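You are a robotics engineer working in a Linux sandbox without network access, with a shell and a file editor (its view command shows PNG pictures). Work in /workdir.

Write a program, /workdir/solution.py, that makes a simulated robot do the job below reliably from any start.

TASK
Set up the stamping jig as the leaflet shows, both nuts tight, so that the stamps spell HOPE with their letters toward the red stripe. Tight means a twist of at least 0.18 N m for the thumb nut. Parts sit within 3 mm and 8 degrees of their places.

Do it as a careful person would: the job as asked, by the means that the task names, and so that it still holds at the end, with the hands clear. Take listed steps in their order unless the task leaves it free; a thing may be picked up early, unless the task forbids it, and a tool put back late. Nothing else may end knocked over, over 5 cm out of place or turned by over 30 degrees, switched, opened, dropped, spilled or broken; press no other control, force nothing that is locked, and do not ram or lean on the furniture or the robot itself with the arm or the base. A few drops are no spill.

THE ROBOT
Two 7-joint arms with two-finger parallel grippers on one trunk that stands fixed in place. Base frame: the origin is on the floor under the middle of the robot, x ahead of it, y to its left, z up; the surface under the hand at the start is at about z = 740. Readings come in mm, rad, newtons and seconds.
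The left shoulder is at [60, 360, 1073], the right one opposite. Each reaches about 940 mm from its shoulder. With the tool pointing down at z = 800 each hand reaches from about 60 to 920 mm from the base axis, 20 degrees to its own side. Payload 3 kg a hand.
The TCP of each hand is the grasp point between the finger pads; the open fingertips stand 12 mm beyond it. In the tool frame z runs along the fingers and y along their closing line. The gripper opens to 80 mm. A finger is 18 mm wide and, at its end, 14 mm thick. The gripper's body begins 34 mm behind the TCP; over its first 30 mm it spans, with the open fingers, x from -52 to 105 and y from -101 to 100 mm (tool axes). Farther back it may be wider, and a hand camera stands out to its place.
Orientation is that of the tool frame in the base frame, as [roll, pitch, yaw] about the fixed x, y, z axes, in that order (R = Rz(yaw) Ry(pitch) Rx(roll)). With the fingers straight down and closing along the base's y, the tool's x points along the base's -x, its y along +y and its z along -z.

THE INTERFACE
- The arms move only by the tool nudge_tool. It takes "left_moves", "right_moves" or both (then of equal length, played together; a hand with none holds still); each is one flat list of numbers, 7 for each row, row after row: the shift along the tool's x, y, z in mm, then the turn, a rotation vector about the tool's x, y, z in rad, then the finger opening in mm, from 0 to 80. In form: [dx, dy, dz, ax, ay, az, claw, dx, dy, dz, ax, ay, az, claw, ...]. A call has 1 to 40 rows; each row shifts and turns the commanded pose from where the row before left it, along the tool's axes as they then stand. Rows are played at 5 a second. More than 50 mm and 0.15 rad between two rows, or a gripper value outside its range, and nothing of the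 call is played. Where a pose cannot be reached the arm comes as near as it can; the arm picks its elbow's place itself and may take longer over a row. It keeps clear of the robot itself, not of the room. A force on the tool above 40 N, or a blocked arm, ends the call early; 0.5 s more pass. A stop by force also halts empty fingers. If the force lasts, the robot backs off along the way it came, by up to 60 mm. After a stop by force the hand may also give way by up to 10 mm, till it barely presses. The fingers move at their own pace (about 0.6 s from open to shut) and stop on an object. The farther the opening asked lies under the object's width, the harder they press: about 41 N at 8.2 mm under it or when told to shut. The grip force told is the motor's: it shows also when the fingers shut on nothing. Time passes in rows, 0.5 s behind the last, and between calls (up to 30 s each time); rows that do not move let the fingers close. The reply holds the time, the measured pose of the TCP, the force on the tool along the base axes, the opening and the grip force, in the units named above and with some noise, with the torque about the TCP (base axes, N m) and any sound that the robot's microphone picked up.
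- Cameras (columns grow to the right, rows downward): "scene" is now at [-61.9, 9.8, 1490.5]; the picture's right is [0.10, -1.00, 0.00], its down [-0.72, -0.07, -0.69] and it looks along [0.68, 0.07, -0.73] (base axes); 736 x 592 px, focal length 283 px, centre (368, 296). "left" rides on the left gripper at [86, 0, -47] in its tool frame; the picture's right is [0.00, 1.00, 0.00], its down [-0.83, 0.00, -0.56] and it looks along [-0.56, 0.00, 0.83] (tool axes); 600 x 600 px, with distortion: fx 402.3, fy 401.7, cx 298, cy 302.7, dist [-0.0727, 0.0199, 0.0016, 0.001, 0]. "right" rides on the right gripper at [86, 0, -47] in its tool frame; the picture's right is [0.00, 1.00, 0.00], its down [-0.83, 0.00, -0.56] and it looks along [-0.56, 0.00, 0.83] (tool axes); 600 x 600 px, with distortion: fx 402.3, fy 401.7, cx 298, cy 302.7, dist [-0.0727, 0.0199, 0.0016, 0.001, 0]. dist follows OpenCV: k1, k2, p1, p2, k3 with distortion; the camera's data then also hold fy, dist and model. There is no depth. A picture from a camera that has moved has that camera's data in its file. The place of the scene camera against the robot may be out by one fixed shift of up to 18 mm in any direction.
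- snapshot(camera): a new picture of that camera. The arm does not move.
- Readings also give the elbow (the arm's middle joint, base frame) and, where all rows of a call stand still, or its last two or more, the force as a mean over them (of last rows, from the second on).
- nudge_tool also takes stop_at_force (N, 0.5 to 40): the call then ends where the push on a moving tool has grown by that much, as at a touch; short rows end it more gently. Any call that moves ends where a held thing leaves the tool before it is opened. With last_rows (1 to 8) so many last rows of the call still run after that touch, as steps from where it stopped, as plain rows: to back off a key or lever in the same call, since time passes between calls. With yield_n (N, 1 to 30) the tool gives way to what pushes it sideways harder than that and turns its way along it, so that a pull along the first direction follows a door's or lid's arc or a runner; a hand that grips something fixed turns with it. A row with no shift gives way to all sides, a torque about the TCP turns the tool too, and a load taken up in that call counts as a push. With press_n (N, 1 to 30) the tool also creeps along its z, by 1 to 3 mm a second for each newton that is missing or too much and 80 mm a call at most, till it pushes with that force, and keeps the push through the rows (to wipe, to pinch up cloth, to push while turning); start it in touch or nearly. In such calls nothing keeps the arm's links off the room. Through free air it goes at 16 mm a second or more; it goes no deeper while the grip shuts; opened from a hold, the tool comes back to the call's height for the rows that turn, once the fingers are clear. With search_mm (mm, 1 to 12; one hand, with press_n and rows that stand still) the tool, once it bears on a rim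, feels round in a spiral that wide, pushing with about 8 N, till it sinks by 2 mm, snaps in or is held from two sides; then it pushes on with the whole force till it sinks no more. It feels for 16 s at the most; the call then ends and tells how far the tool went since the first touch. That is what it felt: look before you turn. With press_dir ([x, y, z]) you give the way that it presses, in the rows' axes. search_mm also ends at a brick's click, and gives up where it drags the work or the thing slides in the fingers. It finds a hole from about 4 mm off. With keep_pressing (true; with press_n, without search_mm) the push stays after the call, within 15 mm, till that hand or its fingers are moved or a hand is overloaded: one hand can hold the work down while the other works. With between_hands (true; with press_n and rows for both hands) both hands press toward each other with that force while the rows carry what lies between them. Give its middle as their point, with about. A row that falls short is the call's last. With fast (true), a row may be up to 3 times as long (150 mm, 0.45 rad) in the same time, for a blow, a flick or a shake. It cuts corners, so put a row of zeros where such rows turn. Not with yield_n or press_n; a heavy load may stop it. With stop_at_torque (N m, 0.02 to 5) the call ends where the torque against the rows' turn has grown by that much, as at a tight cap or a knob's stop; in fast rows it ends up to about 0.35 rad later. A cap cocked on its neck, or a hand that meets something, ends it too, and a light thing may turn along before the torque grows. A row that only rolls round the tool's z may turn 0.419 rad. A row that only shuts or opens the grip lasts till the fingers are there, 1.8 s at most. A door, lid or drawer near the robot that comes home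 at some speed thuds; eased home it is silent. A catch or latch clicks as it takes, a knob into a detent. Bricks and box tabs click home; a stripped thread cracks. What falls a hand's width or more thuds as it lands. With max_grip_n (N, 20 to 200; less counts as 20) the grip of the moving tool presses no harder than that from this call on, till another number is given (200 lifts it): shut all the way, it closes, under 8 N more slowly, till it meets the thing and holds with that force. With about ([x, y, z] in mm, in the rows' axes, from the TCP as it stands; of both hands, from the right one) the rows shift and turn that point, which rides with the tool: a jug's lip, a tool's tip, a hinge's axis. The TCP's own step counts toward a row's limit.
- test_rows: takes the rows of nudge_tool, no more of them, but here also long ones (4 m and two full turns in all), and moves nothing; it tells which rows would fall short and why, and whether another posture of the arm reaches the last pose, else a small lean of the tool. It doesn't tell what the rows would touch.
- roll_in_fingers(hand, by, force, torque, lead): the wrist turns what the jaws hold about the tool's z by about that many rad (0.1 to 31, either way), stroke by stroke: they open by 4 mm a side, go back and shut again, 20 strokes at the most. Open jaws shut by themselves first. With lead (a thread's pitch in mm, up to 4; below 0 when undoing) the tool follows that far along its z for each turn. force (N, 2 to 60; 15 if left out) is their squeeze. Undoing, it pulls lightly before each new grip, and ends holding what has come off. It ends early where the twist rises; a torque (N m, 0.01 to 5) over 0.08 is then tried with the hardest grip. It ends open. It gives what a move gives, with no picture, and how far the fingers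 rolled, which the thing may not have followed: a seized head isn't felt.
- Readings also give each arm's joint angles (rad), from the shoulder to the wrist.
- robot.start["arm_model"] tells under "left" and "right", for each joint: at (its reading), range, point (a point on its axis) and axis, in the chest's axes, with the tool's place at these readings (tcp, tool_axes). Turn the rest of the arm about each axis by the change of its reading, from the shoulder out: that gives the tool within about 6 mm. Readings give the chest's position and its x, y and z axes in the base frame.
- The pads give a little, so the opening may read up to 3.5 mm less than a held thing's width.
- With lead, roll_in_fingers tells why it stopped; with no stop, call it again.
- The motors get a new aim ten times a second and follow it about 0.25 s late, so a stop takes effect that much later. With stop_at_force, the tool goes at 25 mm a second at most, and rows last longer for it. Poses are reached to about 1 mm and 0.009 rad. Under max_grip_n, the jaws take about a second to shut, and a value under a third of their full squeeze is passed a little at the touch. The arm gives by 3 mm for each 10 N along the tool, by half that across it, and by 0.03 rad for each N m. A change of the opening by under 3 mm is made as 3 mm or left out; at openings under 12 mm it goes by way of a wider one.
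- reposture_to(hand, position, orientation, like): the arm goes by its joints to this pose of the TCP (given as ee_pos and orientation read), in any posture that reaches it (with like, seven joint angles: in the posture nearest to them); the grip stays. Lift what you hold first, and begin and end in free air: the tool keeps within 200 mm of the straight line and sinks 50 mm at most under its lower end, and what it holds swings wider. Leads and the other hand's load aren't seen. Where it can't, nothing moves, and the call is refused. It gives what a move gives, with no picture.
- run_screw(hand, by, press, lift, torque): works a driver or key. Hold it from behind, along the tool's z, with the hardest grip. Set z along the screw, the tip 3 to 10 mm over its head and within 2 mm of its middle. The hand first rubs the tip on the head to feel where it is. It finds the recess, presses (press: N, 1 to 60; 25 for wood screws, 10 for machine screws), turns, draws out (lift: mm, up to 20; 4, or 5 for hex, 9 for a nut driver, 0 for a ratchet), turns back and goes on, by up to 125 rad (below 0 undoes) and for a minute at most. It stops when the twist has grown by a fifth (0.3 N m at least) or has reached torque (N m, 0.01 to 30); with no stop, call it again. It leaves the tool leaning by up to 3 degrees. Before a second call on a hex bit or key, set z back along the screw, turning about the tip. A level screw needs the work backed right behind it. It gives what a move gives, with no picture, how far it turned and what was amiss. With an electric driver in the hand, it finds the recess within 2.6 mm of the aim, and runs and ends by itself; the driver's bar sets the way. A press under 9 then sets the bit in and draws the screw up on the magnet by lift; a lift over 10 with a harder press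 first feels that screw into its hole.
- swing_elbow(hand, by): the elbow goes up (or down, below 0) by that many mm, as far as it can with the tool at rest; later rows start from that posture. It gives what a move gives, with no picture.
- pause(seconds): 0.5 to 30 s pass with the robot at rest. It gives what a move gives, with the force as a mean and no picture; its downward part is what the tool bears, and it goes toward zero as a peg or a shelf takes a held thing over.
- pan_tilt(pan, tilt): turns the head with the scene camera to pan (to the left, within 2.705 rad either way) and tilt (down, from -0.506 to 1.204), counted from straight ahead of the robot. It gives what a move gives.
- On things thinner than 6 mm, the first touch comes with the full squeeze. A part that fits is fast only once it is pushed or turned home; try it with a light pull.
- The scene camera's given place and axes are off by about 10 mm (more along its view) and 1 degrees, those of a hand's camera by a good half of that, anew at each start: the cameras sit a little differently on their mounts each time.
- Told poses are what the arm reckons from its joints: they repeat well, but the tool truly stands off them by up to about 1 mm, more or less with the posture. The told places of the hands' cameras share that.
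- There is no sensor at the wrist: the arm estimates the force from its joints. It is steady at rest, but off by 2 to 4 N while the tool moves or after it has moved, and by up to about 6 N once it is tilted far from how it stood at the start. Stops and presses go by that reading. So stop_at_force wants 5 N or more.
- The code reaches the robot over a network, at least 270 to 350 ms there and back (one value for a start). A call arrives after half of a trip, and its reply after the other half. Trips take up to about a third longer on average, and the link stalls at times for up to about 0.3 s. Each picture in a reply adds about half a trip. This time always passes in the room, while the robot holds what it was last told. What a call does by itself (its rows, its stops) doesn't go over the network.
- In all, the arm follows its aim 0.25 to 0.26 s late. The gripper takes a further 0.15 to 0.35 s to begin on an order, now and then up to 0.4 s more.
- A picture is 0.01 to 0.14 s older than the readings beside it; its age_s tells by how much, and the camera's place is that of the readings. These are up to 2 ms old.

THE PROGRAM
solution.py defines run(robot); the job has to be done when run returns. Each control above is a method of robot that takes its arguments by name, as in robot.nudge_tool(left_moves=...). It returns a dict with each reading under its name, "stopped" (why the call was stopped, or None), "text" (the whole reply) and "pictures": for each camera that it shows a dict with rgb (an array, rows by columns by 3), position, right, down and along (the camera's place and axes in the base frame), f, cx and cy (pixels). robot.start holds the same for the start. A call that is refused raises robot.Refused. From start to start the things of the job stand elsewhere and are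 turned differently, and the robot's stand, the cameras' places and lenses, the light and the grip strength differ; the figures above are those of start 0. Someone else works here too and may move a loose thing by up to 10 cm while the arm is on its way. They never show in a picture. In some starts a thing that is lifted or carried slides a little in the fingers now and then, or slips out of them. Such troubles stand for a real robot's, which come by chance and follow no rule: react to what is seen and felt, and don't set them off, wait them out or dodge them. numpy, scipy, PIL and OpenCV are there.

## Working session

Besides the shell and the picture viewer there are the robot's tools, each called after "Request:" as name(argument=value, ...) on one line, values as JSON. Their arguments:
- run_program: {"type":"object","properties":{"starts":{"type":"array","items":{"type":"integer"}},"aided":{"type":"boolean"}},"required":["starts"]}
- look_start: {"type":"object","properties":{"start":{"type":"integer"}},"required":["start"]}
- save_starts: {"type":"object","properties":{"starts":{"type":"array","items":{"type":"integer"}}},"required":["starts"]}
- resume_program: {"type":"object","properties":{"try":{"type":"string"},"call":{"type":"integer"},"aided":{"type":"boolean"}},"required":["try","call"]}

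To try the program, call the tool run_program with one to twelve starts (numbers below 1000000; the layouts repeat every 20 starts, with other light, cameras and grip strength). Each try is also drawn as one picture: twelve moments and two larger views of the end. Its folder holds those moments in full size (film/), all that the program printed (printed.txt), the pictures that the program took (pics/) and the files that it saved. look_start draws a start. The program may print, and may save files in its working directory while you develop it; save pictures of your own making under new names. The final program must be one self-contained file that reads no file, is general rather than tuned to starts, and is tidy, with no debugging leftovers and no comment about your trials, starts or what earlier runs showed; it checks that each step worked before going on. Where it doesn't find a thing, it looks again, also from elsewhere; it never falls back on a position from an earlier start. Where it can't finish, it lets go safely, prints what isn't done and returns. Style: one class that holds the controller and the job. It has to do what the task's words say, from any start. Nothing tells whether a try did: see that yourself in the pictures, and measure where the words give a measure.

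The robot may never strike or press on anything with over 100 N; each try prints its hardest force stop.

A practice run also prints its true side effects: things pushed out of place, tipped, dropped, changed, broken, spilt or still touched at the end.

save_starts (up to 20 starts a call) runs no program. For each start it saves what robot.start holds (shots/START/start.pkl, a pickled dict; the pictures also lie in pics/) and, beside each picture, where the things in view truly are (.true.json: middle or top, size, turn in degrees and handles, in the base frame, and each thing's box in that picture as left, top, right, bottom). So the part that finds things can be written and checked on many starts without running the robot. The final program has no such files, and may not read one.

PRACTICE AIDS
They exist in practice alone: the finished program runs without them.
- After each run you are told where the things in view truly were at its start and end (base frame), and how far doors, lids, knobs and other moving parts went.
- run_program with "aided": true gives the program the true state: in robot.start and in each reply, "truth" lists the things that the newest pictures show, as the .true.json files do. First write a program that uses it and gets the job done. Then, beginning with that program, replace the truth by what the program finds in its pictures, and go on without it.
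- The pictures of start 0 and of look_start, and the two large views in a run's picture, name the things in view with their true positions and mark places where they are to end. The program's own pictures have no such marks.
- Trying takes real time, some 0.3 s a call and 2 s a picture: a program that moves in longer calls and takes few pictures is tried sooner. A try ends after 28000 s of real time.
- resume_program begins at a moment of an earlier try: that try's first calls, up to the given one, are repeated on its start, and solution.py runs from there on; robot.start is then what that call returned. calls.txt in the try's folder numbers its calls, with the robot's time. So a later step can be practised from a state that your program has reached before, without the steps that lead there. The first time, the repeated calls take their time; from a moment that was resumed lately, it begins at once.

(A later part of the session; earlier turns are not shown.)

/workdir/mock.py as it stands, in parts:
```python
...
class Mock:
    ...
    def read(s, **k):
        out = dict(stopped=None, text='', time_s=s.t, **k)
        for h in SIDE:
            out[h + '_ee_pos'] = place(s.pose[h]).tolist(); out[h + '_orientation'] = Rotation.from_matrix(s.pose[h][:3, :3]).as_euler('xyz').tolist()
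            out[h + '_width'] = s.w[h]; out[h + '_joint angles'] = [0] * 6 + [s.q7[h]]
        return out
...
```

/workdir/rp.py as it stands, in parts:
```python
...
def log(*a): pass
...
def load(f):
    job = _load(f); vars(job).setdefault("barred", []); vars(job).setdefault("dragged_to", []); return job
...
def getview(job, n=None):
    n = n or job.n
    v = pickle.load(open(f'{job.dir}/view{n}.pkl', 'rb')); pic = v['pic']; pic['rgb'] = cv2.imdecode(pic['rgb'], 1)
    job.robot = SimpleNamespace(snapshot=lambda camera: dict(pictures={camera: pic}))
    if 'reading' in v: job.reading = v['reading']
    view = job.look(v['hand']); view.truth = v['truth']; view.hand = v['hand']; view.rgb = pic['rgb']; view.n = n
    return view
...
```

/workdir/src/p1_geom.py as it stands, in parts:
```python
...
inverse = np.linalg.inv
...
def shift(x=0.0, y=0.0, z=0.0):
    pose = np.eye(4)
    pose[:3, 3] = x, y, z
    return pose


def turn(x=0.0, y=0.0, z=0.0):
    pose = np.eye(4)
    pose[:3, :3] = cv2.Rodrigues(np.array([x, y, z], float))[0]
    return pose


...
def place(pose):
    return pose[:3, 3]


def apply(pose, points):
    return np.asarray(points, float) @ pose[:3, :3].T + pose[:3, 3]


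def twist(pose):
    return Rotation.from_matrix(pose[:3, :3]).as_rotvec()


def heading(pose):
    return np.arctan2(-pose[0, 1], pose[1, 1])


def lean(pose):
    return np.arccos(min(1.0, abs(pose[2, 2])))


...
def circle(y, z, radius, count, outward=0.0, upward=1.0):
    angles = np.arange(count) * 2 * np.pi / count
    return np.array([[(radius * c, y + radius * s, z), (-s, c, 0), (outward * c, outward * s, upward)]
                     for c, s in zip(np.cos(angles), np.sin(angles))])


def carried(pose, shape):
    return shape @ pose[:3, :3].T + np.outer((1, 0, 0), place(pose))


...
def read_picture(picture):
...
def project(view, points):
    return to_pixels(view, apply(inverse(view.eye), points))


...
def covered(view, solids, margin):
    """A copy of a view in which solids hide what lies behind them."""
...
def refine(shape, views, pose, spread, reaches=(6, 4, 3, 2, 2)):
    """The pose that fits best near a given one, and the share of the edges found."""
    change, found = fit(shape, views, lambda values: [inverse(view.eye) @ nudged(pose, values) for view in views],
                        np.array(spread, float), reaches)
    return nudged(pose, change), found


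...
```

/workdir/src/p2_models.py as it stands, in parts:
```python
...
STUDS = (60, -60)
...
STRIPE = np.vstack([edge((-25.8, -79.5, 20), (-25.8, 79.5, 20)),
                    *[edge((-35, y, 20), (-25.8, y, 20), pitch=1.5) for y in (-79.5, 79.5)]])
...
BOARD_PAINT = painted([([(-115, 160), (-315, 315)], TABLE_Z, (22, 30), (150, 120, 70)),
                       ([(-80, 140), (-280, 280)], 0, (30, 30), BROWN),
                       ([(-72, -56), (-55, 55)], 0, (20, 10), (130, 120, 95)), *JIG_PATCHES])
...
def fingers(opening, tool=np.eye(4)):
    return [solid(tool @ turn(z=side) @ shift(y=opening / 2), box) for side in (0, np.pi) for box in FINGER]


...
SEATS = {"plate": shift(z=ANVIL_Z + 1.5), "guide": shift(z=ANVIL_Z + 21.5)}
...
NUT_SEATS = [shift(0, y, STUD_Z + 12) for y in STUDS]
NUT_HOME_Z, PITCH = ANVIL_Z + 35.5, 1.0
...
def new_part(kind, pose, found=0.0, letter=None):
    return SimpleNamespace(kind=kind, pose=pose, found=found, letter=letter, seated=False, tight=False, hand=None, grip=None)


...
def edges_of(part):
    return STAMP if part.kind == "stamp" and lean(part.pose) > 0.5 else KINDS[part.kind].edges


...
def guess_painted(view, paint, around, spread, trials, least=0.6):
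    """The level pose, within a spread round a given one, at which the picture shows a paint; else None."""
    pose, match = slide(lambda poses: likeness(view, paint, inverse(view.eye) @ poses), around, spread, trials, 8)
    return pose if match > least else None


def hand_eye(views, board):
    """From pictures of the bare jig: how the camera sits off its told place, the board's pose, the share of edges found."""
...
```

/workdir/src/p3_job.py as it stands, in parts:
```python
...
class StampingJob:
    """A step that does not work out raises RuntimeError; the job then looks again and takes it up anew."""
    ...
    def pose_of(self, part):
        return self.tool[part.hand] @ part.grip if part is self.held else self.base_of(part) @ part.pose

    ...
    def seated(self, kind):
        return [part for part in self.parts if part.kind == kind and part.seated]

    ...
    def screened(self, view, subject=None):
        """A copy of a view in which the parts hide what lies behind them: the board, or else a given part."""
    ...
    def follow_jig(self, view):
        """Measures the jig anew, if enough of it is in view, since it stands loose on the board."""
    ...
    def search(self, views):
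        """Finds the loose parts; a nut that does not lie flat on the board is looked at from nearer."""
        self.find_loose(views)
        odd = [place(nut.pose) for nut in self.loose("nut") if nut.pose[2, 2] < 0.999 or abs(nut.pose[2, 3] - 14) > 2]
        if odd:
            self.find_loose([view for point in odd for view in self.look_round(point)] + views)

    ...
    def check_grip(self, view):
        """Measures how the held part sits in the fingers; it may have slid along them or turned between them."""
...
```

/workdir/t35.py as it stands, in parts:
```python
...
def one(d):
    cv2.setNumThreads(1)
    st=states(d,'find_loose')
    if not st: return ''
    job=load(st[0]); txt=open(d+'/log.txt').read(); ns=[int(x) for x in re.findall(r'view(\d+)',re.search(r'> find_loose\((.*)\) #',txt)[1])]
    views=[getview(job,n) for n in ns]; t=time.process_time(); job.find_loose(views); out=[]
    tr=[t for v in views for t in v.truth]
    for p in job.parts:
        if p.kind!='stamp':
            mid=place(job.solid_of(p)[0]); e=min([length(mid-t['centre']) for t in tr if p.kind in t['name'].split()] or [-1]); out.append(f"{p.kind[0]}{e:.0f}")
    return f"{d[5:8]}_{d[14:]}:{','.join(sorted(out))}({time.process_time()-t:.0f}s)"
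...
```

View /workdir/v/a.png

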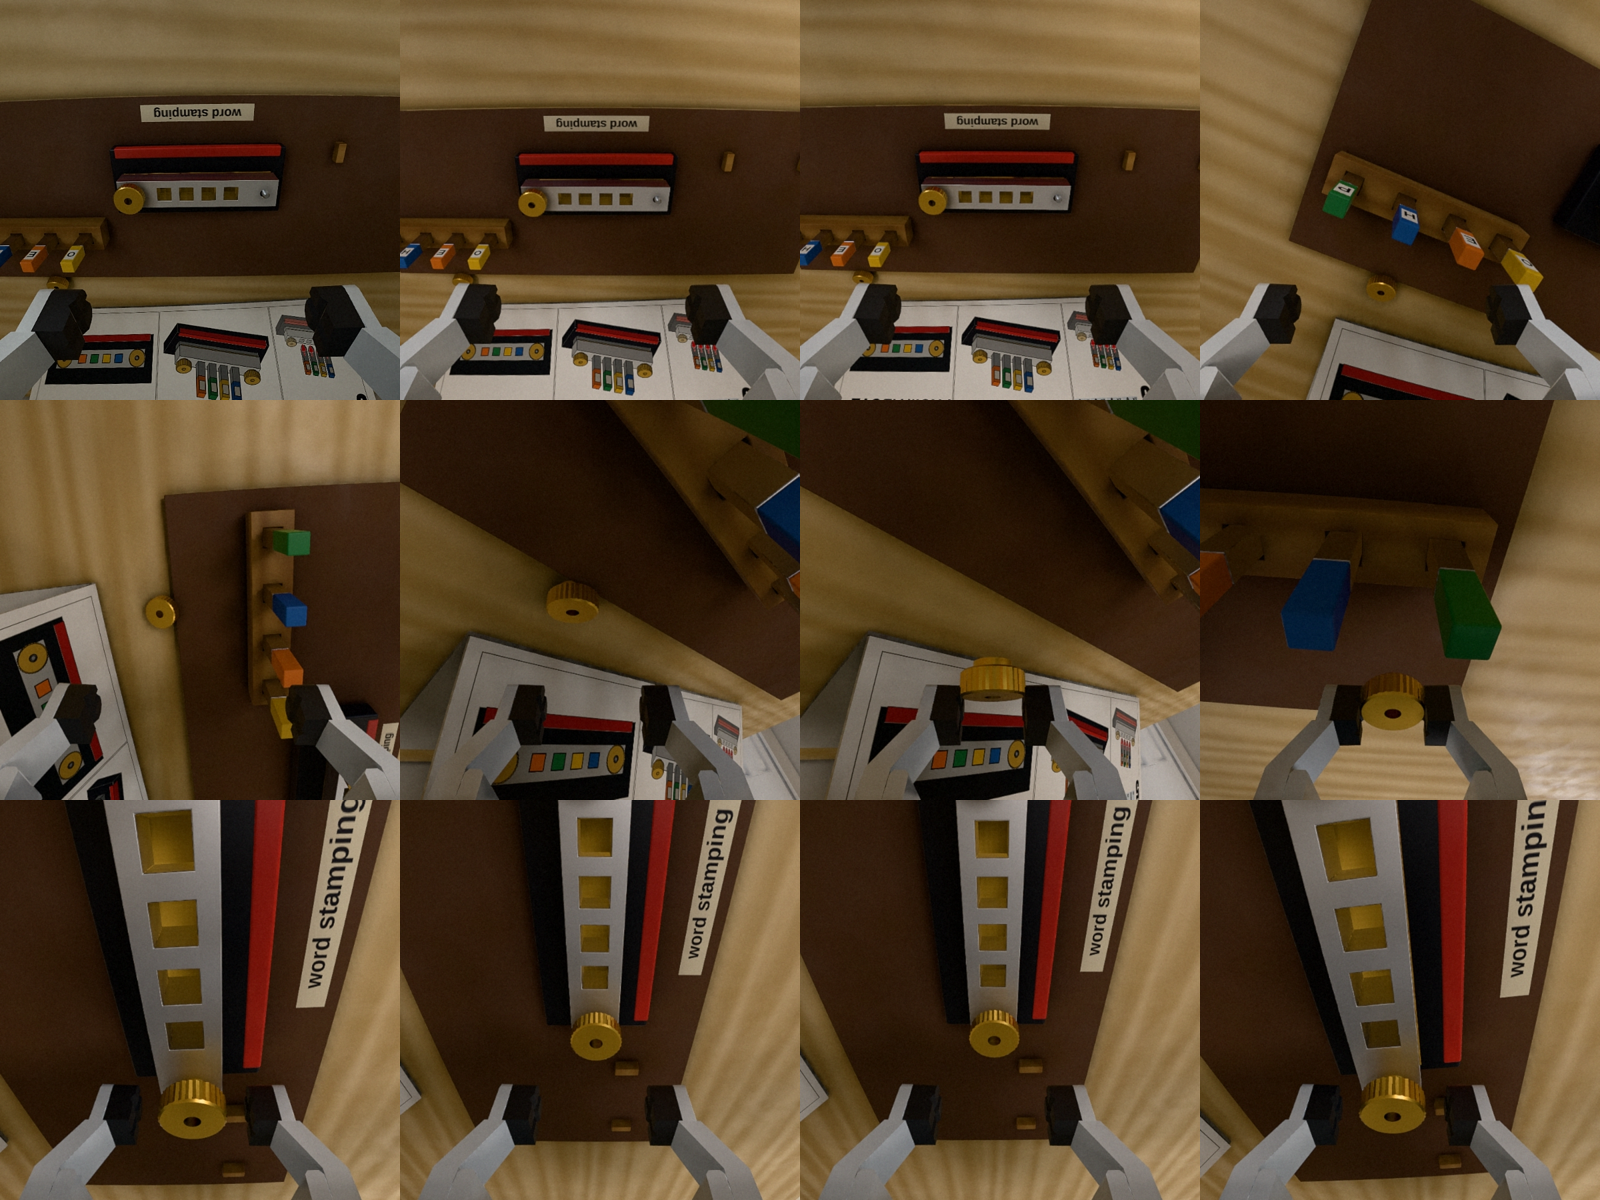

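```bash
cd /workdir && export OMP_NUM_THREADS=1 OPENBLAS_NUM_THREADS=1 && cat > fp.py <<'EOF'
"""offline replay from the pics of a final-build run"""
import json, sys, types, glob
from PIL import Image
src = "".join(open(f"/workdir/src/{f}").read() for f in ("p1_geom.py","p2_models.py","p3_job.py"))
exec(src)
np.set_printoptions(suppress=True, precision=2, linewidth=200)
def pic(run, name):
    d = json.load(open(f"/workdir/runs/{run}/pics/{name}.json")); d["rgb"] = np.array(Image.open(f"/workdir/runs/{run}/pics/{name}.png").convert("RGB")); return d
CAM = shift(86, 0, -47) @ turn(*Rotation.from_matrix(np.transpose([[0,1,0],[-0.83,0,-0.56],[-0.56,0,0.83]])).as_rotvec())
def view_of(run, name, offset=None, width=80):
    v = read_picture(pic(run, name)); v.tool = v.eye @ inverse(CAM)
    if offset is not None: v.eye = v.eye @ offset
    return covered(v, fingers(width, v.tool), 6 if offset is not None else 25)
def names(run, hand): return sorted(f.split("/")[-1][:-4] for f in glob.glob(f"/workdir/runs/{run}/pics/*_{hand}.png"))
def calib(run, hand, guess):
    ns = names(run, hand)[1:]
    ns = ns[1:7] if hand == "right" else ns[:6]
    views = [view_of(run, n) for n in ns]
    b = guess_painted(views[0], BOARD_PAINT, guess, (120,120,.3), 2000)
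    return hand_eye(views, b)
def brief(x): return f"<{place(x).round(1)} yaw{np.degrees(heading(x)):.1f} lean{np.degrees(lean(x)):.1f}>"
def blank():
    j = StampingJob.__new__(StampingJob); j.parts=[]; j.held=None; j.leaflet=None; j.barred=[]; return j
EOF
cat > t40.py <<'EOF'
from fp import *
run="032_start109"
off, board, found = calib(run, "right", shift(687,0,749)); print(brief(off), brief(board), found)
j = blank(); j.board = board; j.jig = board @ shift(8,3)@turn(z=-0.08)
for k in ("plate","guide"):
    p = new_part(k, SEATS[k]); p.seated=True; j.parts.append(p)
for y in STUDS[::-1]:
    nut = new_part("nut", shift(0,y,NUT_HOME_Z)); nut.seated=True; j.parts.append(nut)
for n in ["294","297","340","343","384","387","429","432","470","473","513","555","558","600"]:
    v = view_of(run, n+"_right", off, 44)
    j.follow_jig(v)
    out=[]
    for z0 in (0,3,6):
        pose, found = refine(edges_of(nut), [j.screened(v, nut)], j.pose_of(nut)@shift(z=z0), (0.3, 0.3, 4, 1e-3, 1e-3, 1e-3),(12, 8, 5, 3, 2, 2))
        out.append(f"{place(inverse(j.jig)@pose)-(0,0,NUT_HOME_Z)} {found:.2f}")
    print(n, brief(j.jig), *out)
EOF
python t40.py
```

```text
<[  1.9  -1.3 -18.9] yaw-0.3 lean0.2> <[687.2  -0.2 748.1] yaw0.1 lean0.0> 0.9831330485542196
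294 <[689.6   1.  748.1] yaw0.1 lean0.0> [-0.63 59.87  3.15] 0.97 [-0.63 59.86  3.17] 0.97 [-0.63 59.84  3.18] 0.97
297 <[689.5   0.9 748.1] yaw0.1 lean0.0> [-0.6  59.92  3.09] 0.97 [-0.6  59.91  3.11] 0.96 [-0.6  59.89  3.13] 0.96
340 <[691.3   1.6 748.1] yaw-0.9 lean0.0> [-0.58 59.92  3.18] 0.96 [-0.58 59.91  3.2 ] 0.95 [-0.58 59.89  3.22] 0.96
343 <[691.3   1.6 748.1] yaw-0.9 lean0.0> [-0.6  59.89  3.1 ] 0.96 [-0.6  59.88  3.12] 0.96 [-0.61 59.86  3.14] 0.97
384 <[692.4   2.4 748.1] yaw-1.7 lean0.0> [-0.58 59.88  3.35] 0.95 [-0.58 59.87  3.37] 0.95 [-0.58 59.85  3.38] 0.95
387 <[692.5   2.3 748.1] yaw-1.7 lean0.0> [-0.61 59.9   3.29] 0.97 [-0.61 59.89  3.31] 0.97 [-0.61 59.87  3.33] 0.97
429 <[694.4   3.  748.1] yaw-3.0 lean0.0> [-0.61 59.88  3.39] 0.94 [-0.61 59.86  3.4 ] 0.94 [-0.61 59.85  3.42] 0.94
432 <[694.4   2.9 748.1] yaw-2.9 lean0.0> [-0.58 59.89  3.14] 0.94 [-0.59 59.88  3.16] 0.94 [-0.58 59.86  3.17] 0.94
470 <[695.9   3.5 748.1] yaw-4.0 lean0.0> [-0.55 59.93  3.21] 0.93 [-0.55 59.92  3.22] 0.93 [-0.55 59.9   3.24] 0.93
473 <[696.    3.3 748.1] yaw-4.1 lean0.0> [-0.59 59.92  3.1 ] 0.93 [-0.59 59.9   3.12] 0.93 [-0.59 59.89  3.14] 0.93
513 <[697.5   4.2 748.1] yaw-5.2 lean0.0> [-0.54 59.96  3.16] 0.95 [-0.55 59.94  3.17] 0.95 [-0.55 59.93  3.19] 0.95
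555 <[698.    4.3 748.1] yaw-5.7 lean0.0> [-0.58 59.9   3.21] 0.97 [-0.58 59.88  3.23] 0.97 [-0.58 59.87  3.24] 0.97
558 <[698.1   4.4 748.1] yaw-5.7 lean0.0> [-0.58 59.93  3.2 ] 0.98 [-0.58 59.91  3.22] 0.98 [-0.58 59.9   3.24] 0.98
600 <[700.3   5.  748.1] yaw-7.1 lean0.0> [-0.6  59.91  3.21] 0.99 [-0.6  59.89  3.23] 0.99 [-0.6  59.88  3.25] 0.99
```

```bash
cd /workdir && export OMP_NUM_THREADS=1 OPENBLAS_NUM_THREADS=1 && cat > t41.py <<'EOF'
from fp import *
run="032_start109"
off, board, found = calib(run, "right", shift(687,0,749))
j = blank(); j.board = board; j.jig = board 
for k in ("plate","guide"):
    p = new_part(k, SEATS[k]); p.seated=True; j.parts.append(p)
guide=p
for y in STUDS[::-1]:
    nut = new_part("nut", shift(0,y,NUT_HOME_Z)); nut.seated=True; j.parts.append(nut)
ims=[]
for n,nut in [("164",j.parts[2])]+[(n,j.parts[3]) for n in ["294","297","340","343","384"]]:
    v = view_of(run, n+"_right", off, 44)
    j.follow_jig(v)
    marks = np.vstack([STRIPE, carried(guide.pose, edges_of(guide))])
    free, f = refine(marks, [j.screened(v, guide)], j.jig, (2,2,3,.02,.02,.02), (6,4,3,2,2))
    d = inverse(j.jig)@free
    out=[]
    for base in (j.jig, free):
      for sp in (0.3, 2):
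        pose, found = refine(edges_of(nut), [j.screened(v, nut)], base@nut.pose, (sp, sp, 4, 1e-3, 1e-3, 1e-3),(12, 8, 5, 3, 2, 2))
        out.append(f"{place(inverse(base)@pose)-place(nut.pose)} {found:.2f}")
    print(n, place(d), np.degrees(twist(d)), f"{f:.2f}", *out)
    if n in ("164","294"):
        im = cv2.resize(np.clip(v.image*1.4,0,255).astype(np.uint8),None,fx=2,fy=2)
        for pts,c in ((apply(j.jig,marks[:,0]),(0,255,0)),(apply(j.jig@nut.pose,edges_of(nut)[:,0]),(255,0,255))):
            for p in project(v,pts)*2+0.5: cv2.circle(im,tuple(int(round(q)) for q in p),1,c,-1)
        ims.append(im[:1100,300:900])
Image.fromarray(np.hstack(ims)).save("v/a.png")
EOF
python t41.py
```

```text
164 [-0.  0.  0.] [0. 0. 0.] 0.00 [-0.  0. -0.] 0.00 [-0.  0. -0.] 0.00 [-0.  0. -0.] 0.00 [-0.  0. -0.] 0.00
294 [-0.63  0.06  2.14] [0.13 0.79 0.12] 1.00 [-0.6  -0.13  3.16] 0.97 [-0.64 -0.49  3.55] 0.96 [-0.7  -0.07  0.91] 0.97 [-0.76 -0.32  1.17] 0.96
297 [-0.69  0.09  2.03] [0.17 0.85 0.1 ] 1.00 [-0.59 -0.08  3.09] 0.97 [-0.65 -0.41  3.46] 0.97 [-0.73 -0.01  0.92] 0.97 [-0.79 -0.19  1.12] 0.97
340 [-0.68  0.05  2.17] [0.16 0.84 0.11] 1.00 [-0.58 -0.08  3.18] 0.96 [-0.62 -0.34  3.47] 0.95 [-0.7  -0.02  0.91] 0.96 [-0.76 -0.15  1.06] 0.95
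343 [-0.69  0.11  1.94] [0.2  0.85 0.12] 1.00 [-0.6  -0.11  3.1 ] 0.96 [-0.66 -0.51  3.53] 0.95 [-0.72 -0.05  1.01] 0.97 [-0.79 -0.35  1.33] 0.97
384 [-0.62  0.01  2.39] [0.16 0.78 0.11] 1.00 [-0.58 -0.12  3.35] 0.95 [-0.62 -0.52  3.78] 0.97 [-0.69 -0.04  0.88] 0.96 [-0.75 -0.28  1.13] 0.96
```

View /workdir/v/a.png

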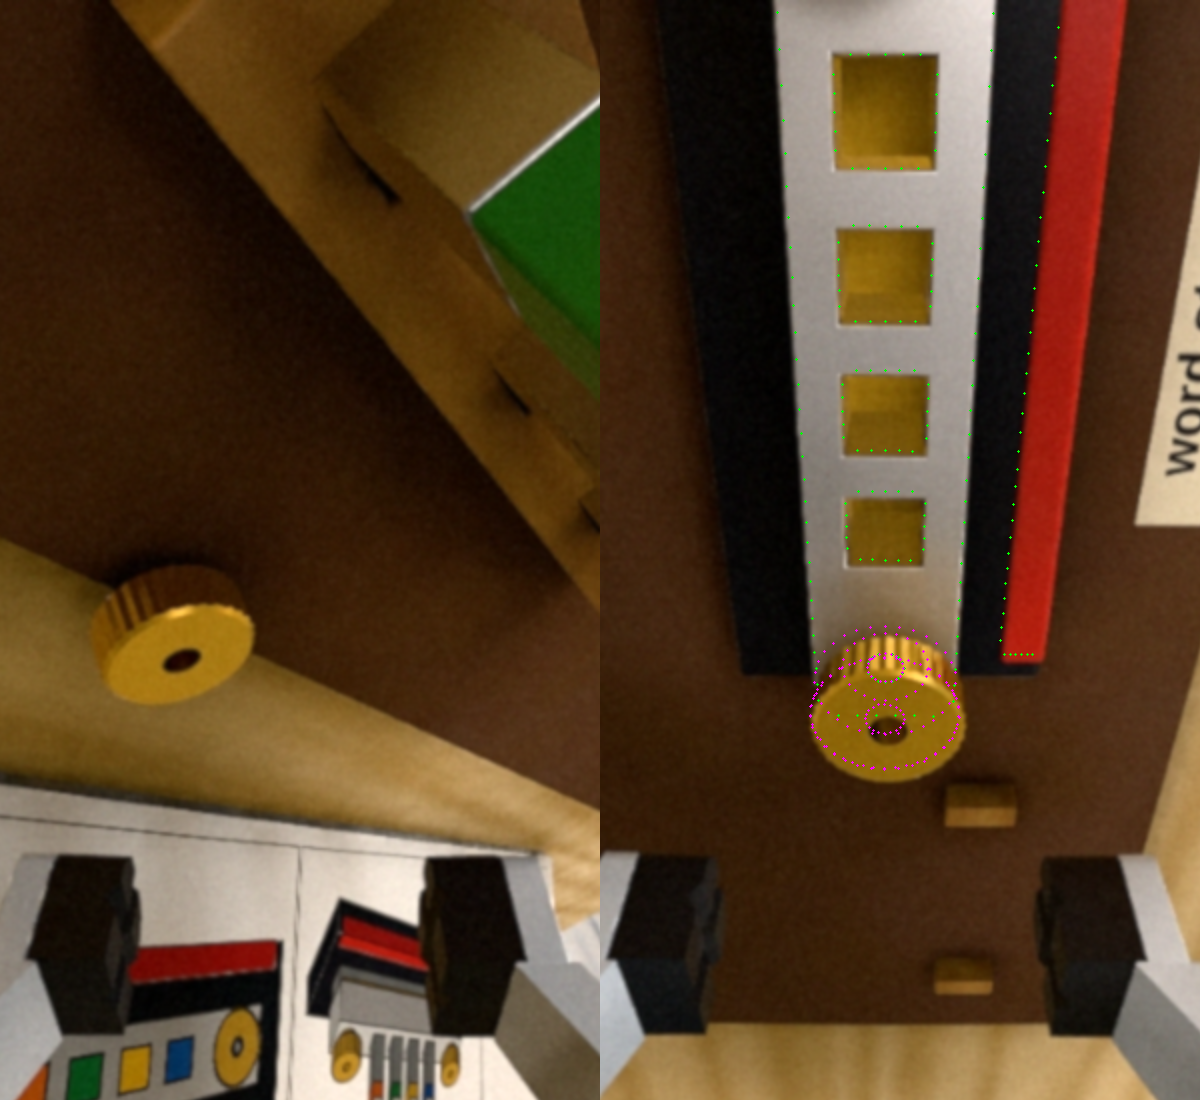

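```bash
cd /workdir && export OMP_NUM_THREADS=1 OPENBLAS_NUM_THREADS=1 && cat rp.py | head -60; cat > t42.py <<'EOF'
import pickle, glob, numpy as np, sys
np.set_printoptions(suppress=True, precision=2, linewidth=220)
for d in sorted(glob.glob("runs/02[367]_start*")):
    fs = sorted(glob.glob(d+"/view*.pkl"), key=lambda f:int(f.split("view")[1][:-4]))
    out=[]
    for hand in ("right","left"):
        rs=[(int(f.split("view")[1][:-4]),r["reading"]) for f in fs for r in [pickle.load(open(f,"rb"))] if r["hand"]==hand]
        if not rs: continue
        e=np.array([r[hand+"_elbow"] for _,r in rs]); q=np.array([r[hand+"_joint angles"] for _,r in rs])
        i=e[:,2].argmin()
        out.append(f"{hand[0]} n{len(rs)} minz {e[i]} @{rs[i][0]} q1 {q[:,0].min():.1f}..{q[:,0].max():.1f} q3 {q[:,2].min():.1f}..{q[:,2].max():.1f} q5 {q[:,4].min():.1f}..{q[:,4].max():.1f}")
    print(d[5:], " | ".join(out))
EOF
python t42.py
```

```text
import pickle, glob, os, re, sys
exec(compile(''.join(open(f'/workdir/src/{n}.py').read() for n in ('p1_geom', 'p2_models', 'p3_job')), 'job', 'exec'))
np.set_printoptions(suppress=True, precision=2, linewidth=200)
def log(*a): pass
def rd(d): return glob.glob(f'/workdir/runs/{d}')[0] if '/' not in d else d
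def states(d, name='*'): return sorted(glob.glob(f'{rd(d)}/state*_{name}.pkl'), key=lambda f: (int(re.search(r'state(\d+)', f)[1]), os.path.getmtime(f)))
def load(f):
    job = _load(f); vars(job).setdefault("barred", []); vars(job).setdefault("dragged_to", []); return job
def _load(f):
    job = StampingJob.__new__(StampingJob); vars(job).update(pickle.load(open(f, 'rb'))); job.dir = os.path.dirname(f); job.n = int(re.search(r'state(\d+)', f)[1])
    if 'mount' in vars(job): job.camera = vars(job).pop('mount')
    if not hasattr(job, 'board'):
        job.board = job.jig if 'state42_' in f or job.n < 43 else load(states(job.dir, 'find_loose')[0]).jig
        for p in job.parts:
            if not p.seated and p.kind != 'stamp': p.pose = inverse(job.board) @ job.jig @ p.pose
    return job
def getview(job, n=None):
    n = n or job.n
    v = pickle.load(open(f'{job.dir}/view{n}.pkl', 'rb')); pic = v['pic']; pic['rgb'] = cv2.imdecode(pic['rgb'], 1)
    job.robot = SimpleNamespace(snapshot=lambda camera: dict(pictures={camera: pic}))
    if 'reading' in v: job.reading = v['reading']
    view = job.look(v['hand']); view.truth = v['truth']; view.hand = v['hand']; view.rgb = pic['rgb']; view.n = n
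    return view
def draw(view, shapes=(), scale=2, crop=None, mask=True):
    im = cv2.resize(view.rgb[..., ::-1], None, fx=scale, fy=scale, interpolation=cv2.INTER_CUBIC)
    if mask:
        cs, _ = cv2.findContours(cv2.resize(view.open, None, fx=scale, fy=scale, interpolation=cv2.INTER_NEAREST), cv2.RETR_LIST, cv2.CHAIN_APPROX_SIMPLE); cv2.drawContours(im, cs, -1, (255, 0, 255), 1)
    allp = []
    for (shape, pose), col in zip(shapes, [(0, 255, 0), (0, 0, 255), (255, 255, 0), (0, 255, 255)] * 9):
        px, ac, seen = edge_pixels(view, carried(inverse(view.eye) @ pose, shape))
        for p in px[seen]: cv2.circle(im, tuple(((p + .5) * scale - .5).round().astype(int)), 1, col, -1); allp.append(p)
    if crop and allp:
        lo = np.maximum(np.min(allp, 0) - crop, 0) * scale; hi = (np.max(allp, 0) + crop) * scale; im = im[int(lo[1]):int(hi[1]), int(lo[0]):int(hi[0])]
    return im
def sheet(ims, path, cols=3, size=500):
    out = []
    for im in ims:
        k = size / max(im.shape[:2]); im = cv2.resize(im, None, fx=k, fy=k, interpolation=cv2.INTER_AREA); c = np.zeros((size, size, 3), np.uint8); c[:im.shape[0], :im.shape[1]] = im[:size, :size]; out.append(c)
    out += [0 * out[0]] * (-len(out) % cols)
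    cv2.imwrite(path, np.vstack([np.hstack(out[i:i + cols]) for i in range(0, len(out), cols)]))
023_start41 r n175 minz [ 320.9 -217.9 1209. ] @584 q1 -0.6..1.0 q3 -0.4..1.0 q5 -1.1..0.4 | l n47 minz [ 222.1  134.  1243.8] @523 q1 -2.2..0.5 q3 0.1..2.5 q5 -0.7..0.7
023_start42 r n44 minz [ 309.1 -161.1 1145.1] @161 q1 0.1..0.8 q3 -0.3..0.7 q5 -0.6..0.3 | l n19 minz [ 333.   331.9 1250. ] @64 q1 -0.4..0.5 q3 0.1..0.9 q5 -0.7..-0.1
023_start43 r n44 minz [ 333.8 -224.1 1187.1] @9 q1 -2.1..0.7 q3 0.0..2.3 q5 -0.9..0.9 | l n48 minz [ 340.1  313.1 1234. ] @61 q1 -2.1..0.5 q3 0.1..2.3 q5 -0.9..1.0
023_start45 r n44 minz [ 330.  -187.7 1137.9] @9 q1 0.1..0.8 q3 -0.2..0.7 q5 -0.6..0.2 | l n19 minz [ 328.9  320.9 1254. ] @60 q1 -0.4..0.5 q3 -0.0..0.8 q5 -0.7..-0.1
023_start46 r n52 minz [ 324. -191. 1164.] @47 q1 -0.5..0.8 q3 -0.2..1.0 q5 -1.0..0.2 | l n22 minz [ 328.   283.2 1241.9] @30 q1 -0.3..0.5 q3 0.1..0.9 q5 -0.7..-0.1
023_start47 r n51 minz [ 293.1 -191.1 1227.9] @211 q1 -0.3..1.0 q3 -0.4..0.9 q5 -0.7..0.4 | l n23 minz [ 318.2  304.  1266.1] @57 q1 -0.4..0.5 q3 0.1..0.9 q5 -0.7..-0.0
023_start48 r n44 minz [ 383.8 -322.1 1079. ] @150 q1 -0.0..0.7 q3 -0.2..0.7 q5 -0.6..0.2 | l n30 minz [ 337.  198. 1134.] @181 q1 -0.1..0.6 q3 -0.1..0.7 q5 -0.7..-0.1
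023_start49 r n52 minz [ 385.2 -361.9 1109. ] @164 q1 -0.2..0.7 q3 -0.3..0.8 q5 -0.7..0.3 | l n26 minz [ 349.  238. 1165.] @30 q1 -0.2..0.6 q3 -0.0..0.7 q5 -0.6..-0.1
023_start54 r n57 minz [ 342.  -224.1 1167. ] @201 q1 -0.5..0.9 q3 -0.3..0.9 q5 -0.9..0.3 | l n22 minz [ 301.8  299.9 1283.8] @68 q1 -0.5..0.5 q3 0.1..0.9 q5 -0.7..-0.0
023_start55 r n55 minz [ 164.   -52.1 1107.1] @226 q1 -1.8..0.9 q3 -0.3..2.3 q5 -1.2..1.3 | l n24 minz [ 304.1  305.  1283. ] @73 q1 -0.5..0.4 q3 0.1..1.0 q5 -0.8..-0.0
023_start57 r n49 minz [ 340.9 -331.3 1237. ] @181 q1 -0.8..0.9 q3 -0.5..1.0 q5 -1.1..0.5 | l n22 minz [ 311.9  231.  1236. ] @64 q1 -0.1..0.9 q3 -0.1..0.7 q5 -0.6..0.0
023_start58 r n49 minz [ 383.  -378.2 1119. ] @134 q1 -0.6..0.6 q3 -0.3..0.8 q5 -0.9..0.3 | l n22 minz [ 349.1  210.  1101. ] @61 q1 0.0..0.8 q3 -0.2..0.5 q5 -0.6..0.1
026_start60 r n85 minz [ 319.  -196.1 1185.9] @247 q1 -0.3..1.1 q3 -1.1..0.8 q5 -0.8..0.9 | l n31 minz [ 301.9  216.  1239.1] @133 q1 -0.3..0.6 q3 -0.0..0.8 q5 -0.6..0.4
026_start61 r n46 minz [ 300.9 -181.9 1202.1] @257 q1 -0.3..1.0 q3 -0.4..0.9 q5 -0.7..0.4 | l n27 minz [ 320.   306.1 1263. ] @65 q1 -0.4..0.5 q3 0.1..0.9 q5 -0.7..0.5
027_start61 r n223 minz [ 243.9 -116.  1187.9] @718 q1 -2.3..1.0 q3 -0.4..2.5 q5 -1.2..1.0 | l n177 minz [ 347.   335.2 1227.1] @297 q1 -2.3..0.5 q3 0.1..2.5 q5 -1.1..0.7
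027_start63 r n30 minz [ 303.1 -142.  1053.1] @197 q1 -0.3..0.7 q3 0.0..0.8 q5 -1.0..-0.1 | l n47 minz [ 342.  317. 1231.] @67 q1 -0.4..0.6 q3 0.0..0.8 q5 -0.7..0.1
027_start64 r n205 minz [ 312.1 -153.1 1072.8] @369 q1 -2.5..0.7 q3 0.0..2.5 q5 -1.1..2.3 | l n62 minz [ 332.9  266.  1226. ] @505 q1 -0.3..0.6 q3 -0.2..0.8 q5 -0.7..0.1
027_start66 r n85 minz [ 350.9 -258.9 1182. ] @172 q1 -0.7..1.0 q3 -0.6..1.0 q5 -1.2..0.4 | l n32 minz [ 339.9  269.8 1215.9] @121 q1 -0.3..0.5 q3 0.1..0.9 q5 -0.7..0.0
027_start69 r n90 minz [ 383.1 -361.1 1118. ] @176 q1 -0.4..0.7 q3 -0.3..0.8 q5 -0.8..0.3 | l n34 minz [ 352.8  240.1 1153. ] @309 q1 -0.6..0.6 q3 -0.0..0.8 q5 -0.9..-0.1
027_start70 r n250 minz [ 273.  -112.9 1088.1] @395 q1 -0.5..1.5 q3 -1.6..1.0 q5 -1.2..2.7 | l n40 minz [ 348.1  228.  1153.8] @364 q1 -0.2..0.6 q3 -0.4..0.7 q5 -0.6..0.4
027_start72 r n145 minz [ 372.9 -279.9 1117.9] @273 q1 -0.1..1.4 q3 -1.2..0.7 q5 -1.0..1.0 | l n52 minz [ 328.9  186.  1136. ] @304 q1 -0.5..0.5 q3 -0.2..0.8 q5 -0.7..0.7
027_start73 r n239 minz [ 378.  -308.1 1125.1] @960 q1 -0.9..0.7 q3 0.0..1.3 q5 -1.3..-0.1 | l n245 minz [ 310.1  159.9 1140.1] @737 q1 -2.4..0.6 q3 -0.1..2.4 q5 -1.1..0.8
027_start75 r n281 minz [ 245.9  -98.2 1132. ] @378 q1 -2.2..0.8 q3 0.1..2.5 q5 -1.4..1.3 | l n264 minz [ 219.   143.9 1260.1] @1145 q1 -2.3..0.5 q3 0.1..2.5 q5 -1.0..0.7
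027_start76 r n35 minz [ 332.1 -197.  1152.9] @152 q1 -0.8..0.8 q3 0.0..1.1 q5 -1.0..0.2 | l n28 minz [ 304.  306. 1284.] @75 q1 -0.5..0.4 q3 0.1..1.0 q5 -0.7..0.1
027_start78 r n259 minz [ 352.  -218.9 1113.1] @961 q1 -0.5..1.2 q3 -1.1..0.7 q5 -0.8..1.0 | l n30 minz [ 350.7  213.9 1099. ] @67 q1 0.0..0.7 q3 -0.1..0.6 q5 -0.5..-0.0
027_start79 r n371 minz [  19.   -38.  1103.9] @724 q1 -2.2..0.8 q3 -0.3..2.5 q5 -2.8..1.6 | l n178 minz [ 375.2  324.  1152. ] @1051 q1 -1.3..0.6 q3 0.1..1.6 q5 -1.5..-0.0
```

```bash
cd /workdir && export OMP_NUM_THREADS=1 OPENBLAS_NUM_THREADS=1 && cat > t43.py <<'EOF'
from rp import *
rows=[]
for d in sorted(glob.glob("runs/02[3678]_start*")+glob.glob("runs/03[01]_start*")):
    L=open(d+"/log.txt").read().split("\n")
    last=None; intight=False
    for l in L:
        if "> tighten" in l: intight=True
        m=re.search(r"> follow_jig\(view(\d+)\)",l)
        if m: last=int(m[1])
        if intight and ("< tighten" in l or "! tighten" in l):
            intight=False
            try: job=load(f"{d}/state{last}_follow_jig.pkl")
            except Exception as e: continue
            nut=[n for n in job.seated("nut") if not n.tight][0]
            v=getview(job,last)
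            try: job.follow_jig(v)
            except RuntimeError: continue
            guide=job.seated("guide")[0]; marks=np.vstack([STRIPE, carried(guide.pose, edges_of(guide))])
            out=[]
            for base in [job.jig]+[refine(m_,[job.screened(v,guide)],job.jig,sp)[0] for m_ in (marks,marks[len(STRIPE):]) for sp in ((2,2,3,1e-5,1e-5,.02),(2,2,3,.02,.02,.02))]:
                pose,found=refine(edges_of(nut),[job.screened(v,nut)],base@nut.pose,(0.3,0.3,4,1e-3,1e-3,1e-3),(12,8,5,3,2,2))
                out.append((inverse(base)@pose)[2,3]-NUT_HOME_Z)
            rows.append(out+[base[2,3]-job.jig[2,3],found])
            if "!" in l or abs(np.array(out)).max()>1.3: print(d[5:],last,np.array(rows[-1]),l.strip()[:60])
rows=np.array(rows); print(len(rows)); print(rows.mean(0)); print(rows.std(0)); print(rows.min(0)); print(rows.max(0))
EOF
python t43.py
```

```text
023_start41 136 [1.4  1.09 0.78 0.99 0.99 0.29 0.96] < tighten  0.74 nut<[  0.  -60.   63.3] yaw-0.0 lean0.0> ERR
023_start41 194 [1.54 0.43 0.83 0.93 0.84 0.5  0.97] < tighten  0.86 nut<[ 0.  60.  63.3] yaw-0.0 lean0.0> ERR[ 0
023_start45 130 [1.32 1.11 0.81 1.03 1.1  0.69 0.94] < tighten  0.90 nut<[  0.  -60.   63.3] yaw-0.0 lean0.0> ERR
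023_start45 177 [1.69 1.21 1.13 1.29 1.56 0.55 0.95] < tighten  0.90 nut<[ 0.  60.  63.3] yaw-0.0 lean0.0> ERR[ 0
023_start55 239 [ 0.54  1.28  0.86  1.27  1.32 -0.72  0.92] < tighten  0.88 nut<[ 0.  60.  63.3] yaw-0.0 lean0.0> ERR[-0
026_start60 210 [0.76 0.84 1.39 1.05 1.29 0.23 0.97] < tighten  0.89 nut<[  0.  -60.   63.3] yaw-0.0 lean0.0> ERR
026_start60 254 [1.5  1.49 0.96 1.38 1.13 0.02 0.96] < tighten  0.86 nut<[ 0.  60.  63.3] yaw-0.0 lean0.0> ERR[-0
027_start66 260 [1.49 1.02 0.93 1.22 1.02 0.15 0.92] < tighten  0.86 nut<[ 0.  60.  63.3] yaw-0.0 lean0.0> ERR[ 0
027_start69 237 [1.51 1.11 0.87 1.18 1.38 0.41 0.91] < tighten  0.88 nut<[ 0.  60.  63.3] yaw-0.0 lean0.0> ERR[ 0
027_start78 269 [ 1.14  1.3   0.71  1.35  1.29 -0.26  0.92] < tighten  0.86 nut<[ 0.  60.  63.3] yaw-0.0 lean0.0> ERR[-1
43
[ 0.69  0.6   0.62  0.67  0.69 -0.03  0.95]
[0.53 0.46 0.48 0.5  0.53 0.43 0.03]
[-0.58 -0.28 -0.55 -0.38 -0.33 -1.12  0.84]
[1.69 1.49 1.39 1.38 1.56 0.72 1.  ]
```

```bash
cd /workdir && export OMP_NUM_THREADS=1 OPENBLAS_NUM_THREADS=1 && for s in 100 102 104 106 108; do echo $s; grep roll runs/032_start$s/calls.txt | awk '{printf "%s:%s ", $1,$2}'; echo; done; sed -n '165,235p' runs/032_start100/calls.txt | awk '{printf "%s:%s:%s ", $1,$2,substr($4,1,5)}'; ls runs/032_start100/pics | grep png | tr '\n' ' '; grep -h "roll_" runs/023_start42/log.txt | cut -c1-420
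```

```text
100
140:395.0 144:478.3 156:514.2 193:649.3 198:734.8 202:760.9 212:786.8 216:803.7 220:820.7 224:837.7 228:854.8 232:871.7 236:897.9 
102
119:307.7 123:395.1 127:465.9 131:504.3 136:531.4 167:658.0 172:734.6 178:805.0 183:877.0 188:906.4 
104
167:493.6 172:578.8 178:605.9 242:830.5 246:914.4 250:939.4 
106
155:425.5 161:514.2 166:588.3 170:672.3 174:698.4 204:820.4 209:908.3 215:985.5 220:1013.1 
108
130:382.3 134:465.9 138:490.3 204:728.9 208:813.3 213:841.6 
165:536.7:nudge 166:538.8:nudge 167:540.8:nudge 168:542.1:nudge 169:542.5:snaps 170:546.6:nudge 171:546.9:snaps 172:548.5:nudge 173:549.7:nudge 174:551.0:nudge 175:552.2:nudge 176:553.5:nudge 177:554.7:nudge 178:556.0:nudge 179:557.3:nudge 180:558.5:nudge 181:560.1:nudge 182:561.8:nudge 183:562.2:snaps 184:565.8:nudge 185:567.3:nudge 186:569.5:nudge 187:571.0:nudge 188:575.5:nudge 189:577.2:nudge 190:578.6:nudge 191:579.0:snaps 192:580.9:nudge 193:649.3:roll_ 194:651.2:nudge 195:651.5:snaps 196:656.8:nudge 197:658.1:nudge 198:734.8:roll_ 199:736.6:nudge 200:737.0:snaps 201:738.7:nudge 202:760.9:roll_ 203:762.8:nudge 204:764.3:nudge 205:766.5:nudge 206:766.9:snaps 207:768.4:nudge 208:769.8:nudge 209:770.2:snaps 210:772.3:nudge 211:773.5:nudge 212:786.8:roll_ 213:788.4:nudge 214:788.8:snaps 215:790.5:nudge 216:803.7:roll_ 217:805.5:nudge 218:805.9:snaps 219:807.6:nudge 220:820.7:roll_ 221:822.4:nudge 222:822.7:snaps 223:824.4:nudge 224:837.7:roll_ 225:839.5:nudge 226:839.9:snaps 227:841.5:nudge 228:854.8:roll_ 229:856.4:nudge 230:856.8:snaps 231:858.4:nudge 232:871.7:roll_ 233:873.5:nudge 234:873.9:snaps 235:875.6:nudge 000_left.png 000_right.png 000_scene.png 004_right.png 007_right.png 009_right.png 012_right.png 014_right.png 017_right.png 019_right.png 022_right.png 024_right.png 027_right.png 029_right.png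 033_left.png 036_left.png 038_left.png 041_left.png 043_left.png 046_left.png 049_left.png 051_left.png 054_left.png 058_left.png 065_left.png 068_left.png 073_left.png 076_left.png 080_left.png 088_left.png 093_left.png 095_left.png 098_left.png 101_right.png 104_right.png 106_right.png 111_left.png 119_left.png 121_left.png 133_left.png 137_left.png 143_right.png 150_right.png 153_right.png 157_right.png 166_right.png 171_right.png 176_right.png 191_right.png 194_right.png 201_right.png 203_right.png 215_right.png 224_right.png 229_right.png 235_right.png 241_right.png 244_right.png 250_right.png 254_right.png 259_right.png 263_right.png 267_right.png 272_right.png 278_right.png 281_right.png 289_right.png 291_right.png 305_right.png 308_right.png 315_right.png 318_right.png 328_right.png 331_right.png 337_right.png 339_right.png 349_right.png 352_right.png 358_right.png 360_right.png 368_right.png 371_right.png         #115 t304.4 roll_ r rows0 {'hand': 'right', 'by': 31, 'force': 60, 'torque': 0.3, 'lead': 1.0} p[637.0, 39.3, 815.4] F[1.5, -1.3, 0.4] T[0.26, 0.17, 0.18] w38.8/0.1 q7 2.046  {'fingers rolled': 18.85, 'strokes': 7} 
        #120 t389.6 roll_ r rows0 {'hand': 'right', 'by': 31, 'force': 60, 'torque': 0.3, 'lead': 1.0} p[636.5, 39.8, 813.9] F[3.0, -1.7, 1.0] T[0.13, 0.16, 0.08] w38.8/0.0 q7 -0.826 the twist at the wrist rose to the torque asked for {'fingers rolled': 16.214, 'strokes': 8} 
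        #124 t414.5 roll_ r rows0 {'hand': 'right', 'by': 4, 'force': 60, 'torque': 0.45, 'lead': 1.0} p[635.6, 39.4, 813.3] F[0.6, -1.7, 0.5] T[0.27, -0.15, 0.06] w39.1/0.1 q7 -0.026  {'fingers rolled': 3.997, 'strokes': 3} 
        #155 t542.1 roll_ r rows0 {'hand': 'right', 'by': 31, 'force': 60, 'torque': 0.3, 'lead': 1.0} p[635.8, 160.1, 817.3] F[2.4, -1.4, -0.1] T[0.11, 0.1, -0.05] w39.1/0.0 q7 1.738  {'fingers rolled': 18.326, 'strokes': 7} 
        #159 t625.9 roll_ r rows0 {'hand': 'right', 'by': 31, 'force': 60, 'torque': 0.3, 'lead': 1.0} p[635.9, 159.8, 813.2] F[1.7, -1.3, 0.0] T[0.36, 0.35, 0.19] w39.6/0.0 q7 -0.185 the twist at the wrist rose to the torque asked for {'fingers rolled': 17.139, 'strokes': 8} 
        #164 t647.5 roll_ r rows0 {'hand': 'right', 'by': 4, 'force': 60, 'torque': 0.45, 'lead': 1.0} p[635.3, 159.5, 813.7] F[0.3, -2.0, 1.7] T[0.11, -0.07, 0.04] w38.8/0.1 q7 -0.007 the twist at the wrist rose to the torque asked for {'fingers rolled': 0.785, 'strokes': 2} 
```

```bash
cd /workdir && export OMP_NUM_THREADS=1 OPENBLAS_NUM_THREADS=1 && cat > t44.py <<'EOF'
from fp import *
run="032_start100"
off, board, found = calib(run, "right", shift(637,50,749)); print(brief(board))
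j = blank(); j.board = board; j.jig = board 
for k in ("plate","guide"):
    p = new_part(k, SEATS[k]); p.seated=True; j.parts.append(p)
guide=p
for y in STUDS[::-1]:
    nut = new_part("nut", shift(0,y,NUT_HOME_Z)); nut.seated=True; j.parts.append(nut)
for n,nut in [("191",j.parts[2])]+[(n,j.parts[3]) for n in ["241","244","278"]]:
    v = view_of(run, n+"_right", off, 44)
    j.follow_jig(v)
    marks = np.vstack([STRIPE, carried(guide.pose, edges_of(guide))])
    out=[]
    for base in [j.jig]+[refine(marks, [j.screened(v, guide)], j.jig, sp, (6,4,3,2,2))[0] for sp in ((2,2,.5,1e-5,1e-5,.02),(2,2,3,.02,.02,.02))]:
        pose, found = refine(edges_of(nut), [j.screened(v, nut)], base@nut.pose, (.3, .3, 4, 1e-3, 1e-3, 1e-3),(12, 8, 5, 3, 2, 2))
        out.append(f"{base[2,3]:.1f} {place(inverse(base)@pose)-place(nut.pose)} {found:.2f}")
    print(n, place(v.eye), *out)
EOF
python t44.py
```

```text
<[638.1  49.9 749.2] yaw-0.1 lean0.0>
191 [635.75 -94.26 902.05] 749.2 [-0.31  0.06  0.94] 0.99 749.4 [-0.35  0.18  1.01] 0.99 748.8 [-0.96 -0.07  0.56] 0.99
241 [635.65  24.44 902.83] 749.2 [-0.64  0.13  1.5 ] 0.95 750.1 [-0.63  0.12  0.6 ] 0.95 750.0 [-0.9   0.12  0.75] 0.95
244 [635.44  24.42 904.83] 749.2 [-0.57  0.07  1.3 ] 0.94 749.8 [-0.57  0.07  0.7 ] 0.94 749.6 [-0.9   0.09  0.87] 0.94
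278 [636.55  25.15 905.22] 749.2 [-0.55  0.05  1.3 ] 0.95 749.6 [-0.56  0.05  0.83] 0.95 749.5 [-0.92  0.05  1.03] 0.94
```

```bash
cd /workdir && export OMP_NUM_THREADS=1 OPENBLAS_NUM_THREADS=1 && cat > t45.py <<'EOF'
from rp import *
import collections
R=collections.defaultdict(list)
_ref=refine
def refine(shape,views,pose,spread,*a):
    out=_ref(shape,views,pose,spread,*a); LAST.append(out); return out
for d in sorted(glob.glob("runs/02[367]_start*")):
    L=open(d+"/log.txt").read().split("\n")
    kind=None
    for l in L:
        m=re.search(r"> pick\((plate|guide|nut|stamp)",l)
        if m: kind=m[1]
        if "> insert" in l: dz=None; at=None
        m=re.search(r"> follow_jig\(view(\d+)\)",l)
        if m: fj=int(m[1])
        m=re.search(r"< check_grip.* at <\[\s*(\S+)\s+(\S+)\s+(\S+?)\s*\]",l)
        if m: at=float(m[3])
        if "< insert" in l and kind!="stamp":
            job=load(f"{d}/state{fj}_follow_jig.pkl"); v=getview(job,fj); LAST=[]
            job.follow_jig(v)
            if not LAST: continue
            z=max(LAST,key=lambda o:o[1])[0][2,3]-job.board[2,3]
            seat={"plate":SEATS["plate"],"guide":SEATS["guide"],"nut":NUT_SEATS[0]}[kind][2,3]
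            R[kind].append((at-seat,z,at-seat-z))
for k,r in R.items():
    r=np.array(r); print(k,len(r),"mean",r.mean(0),"sd",r.std(0),"min",r.min(0),"max",r.max(0))
EOF
python t45.py
```

```text
(no output)
```

```bash
cd /workdir && grep -n -m14 -E "insert|check_grip|> pick" runs/023_start42/log.txt | cut -c1-220
```

```text
60:   > pick(plate<[-25.2 190.   11.1] yaw179.9 lean0.0>,plan[l <[-0. -0.  6.] yaw90.0 lean0.0> o40 m11.5]) #42
74:    > check_grip(view51) #51
75:    < check_grip  grip [-0.28  0.17  5.99] pitch 0.2 roll -0.0 found 0.96 at <[-24.1 190.3  56.3] yaw180.0 lean0.3>  ERR[ 0.8  0.3 -0.8] tilt0 yaw-90.0 cpu0.0
77:   > insert(<[ 0.   0.  29.3] yaw180.0 lean0.0>) #51
79:    > check_grip(view53) #53
80:    < check_grip  grip [-0.39  0.16  5.99] pitch 0.3 roll 0.0 found 0.98 at <[-0.9 -0.4 71.5] yaw179.6 lean0.3>  ERR[ 0.2  0.6 -0.6] tilt0 yaw-90.0 cpu0.0
97:    > check_grip(view64) #64
98:    < check_grip  grip [-0.36  0.13  5.98] pitch 0.3 roll 0.0 found 0.77 at <[ 0.3  0.7 29.4] yaw-180.0 lean0.2>  ERR[ 0.5  0.1 -0.7] tilt0 yaw-90.0 cpu0.0
99:   < insert   cpu0.4
122:   > pick(guide<[ 44.9 190.   20. ] yaw180.0 lean0.0>,plan[l <[-0. -0. -2.] yaw90.0 lean0.0> o40 m11.5]) #67
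136:    > check_grip(view76) #76
137:    < check_grip  grip [-0.01  0.13 -1.42] pitch 0.3 roll 0.0 found 0.91 at <[ 45.4 190.4  65. ] yaw180.0 lean0.3>  ERR[0.7 0.7 0.6] tilt0 yaw-90.0 cpu0.0
139:   > insert(<[ 0.   0.  49.3] yaw180.0 lean0.0>) #76
141:    > check_grip(view78) #78
```

```bash
cd /workdir && export OMP_NUM_THREADS=1 OPENBLAS_NUM_THREADS=1 && sed -i 's/^for d in sorted/import rp; rp.refine=refine\nfor d in sorted/' t45.py && python t45.py
```

```text
plate 26 mean [0.49 0.36 0.13] sd [0.28 0.14 0.33] min [ 0.1  -0.01 -0.5 ] max [1.   0.63 0.8 ]
guide 23 mean [0.2  0.19 0.01] sd [0.29 0.2  0.34] min [-0.6  -0.13 -0.85] max [0.7  0.79 0.78]
nut 42 mean [0.69 0.2  0.49] sd [0.66 0.43 0.51] min [-0.8  -0.83 -0.75] max [2.   1.18 1.56]
```

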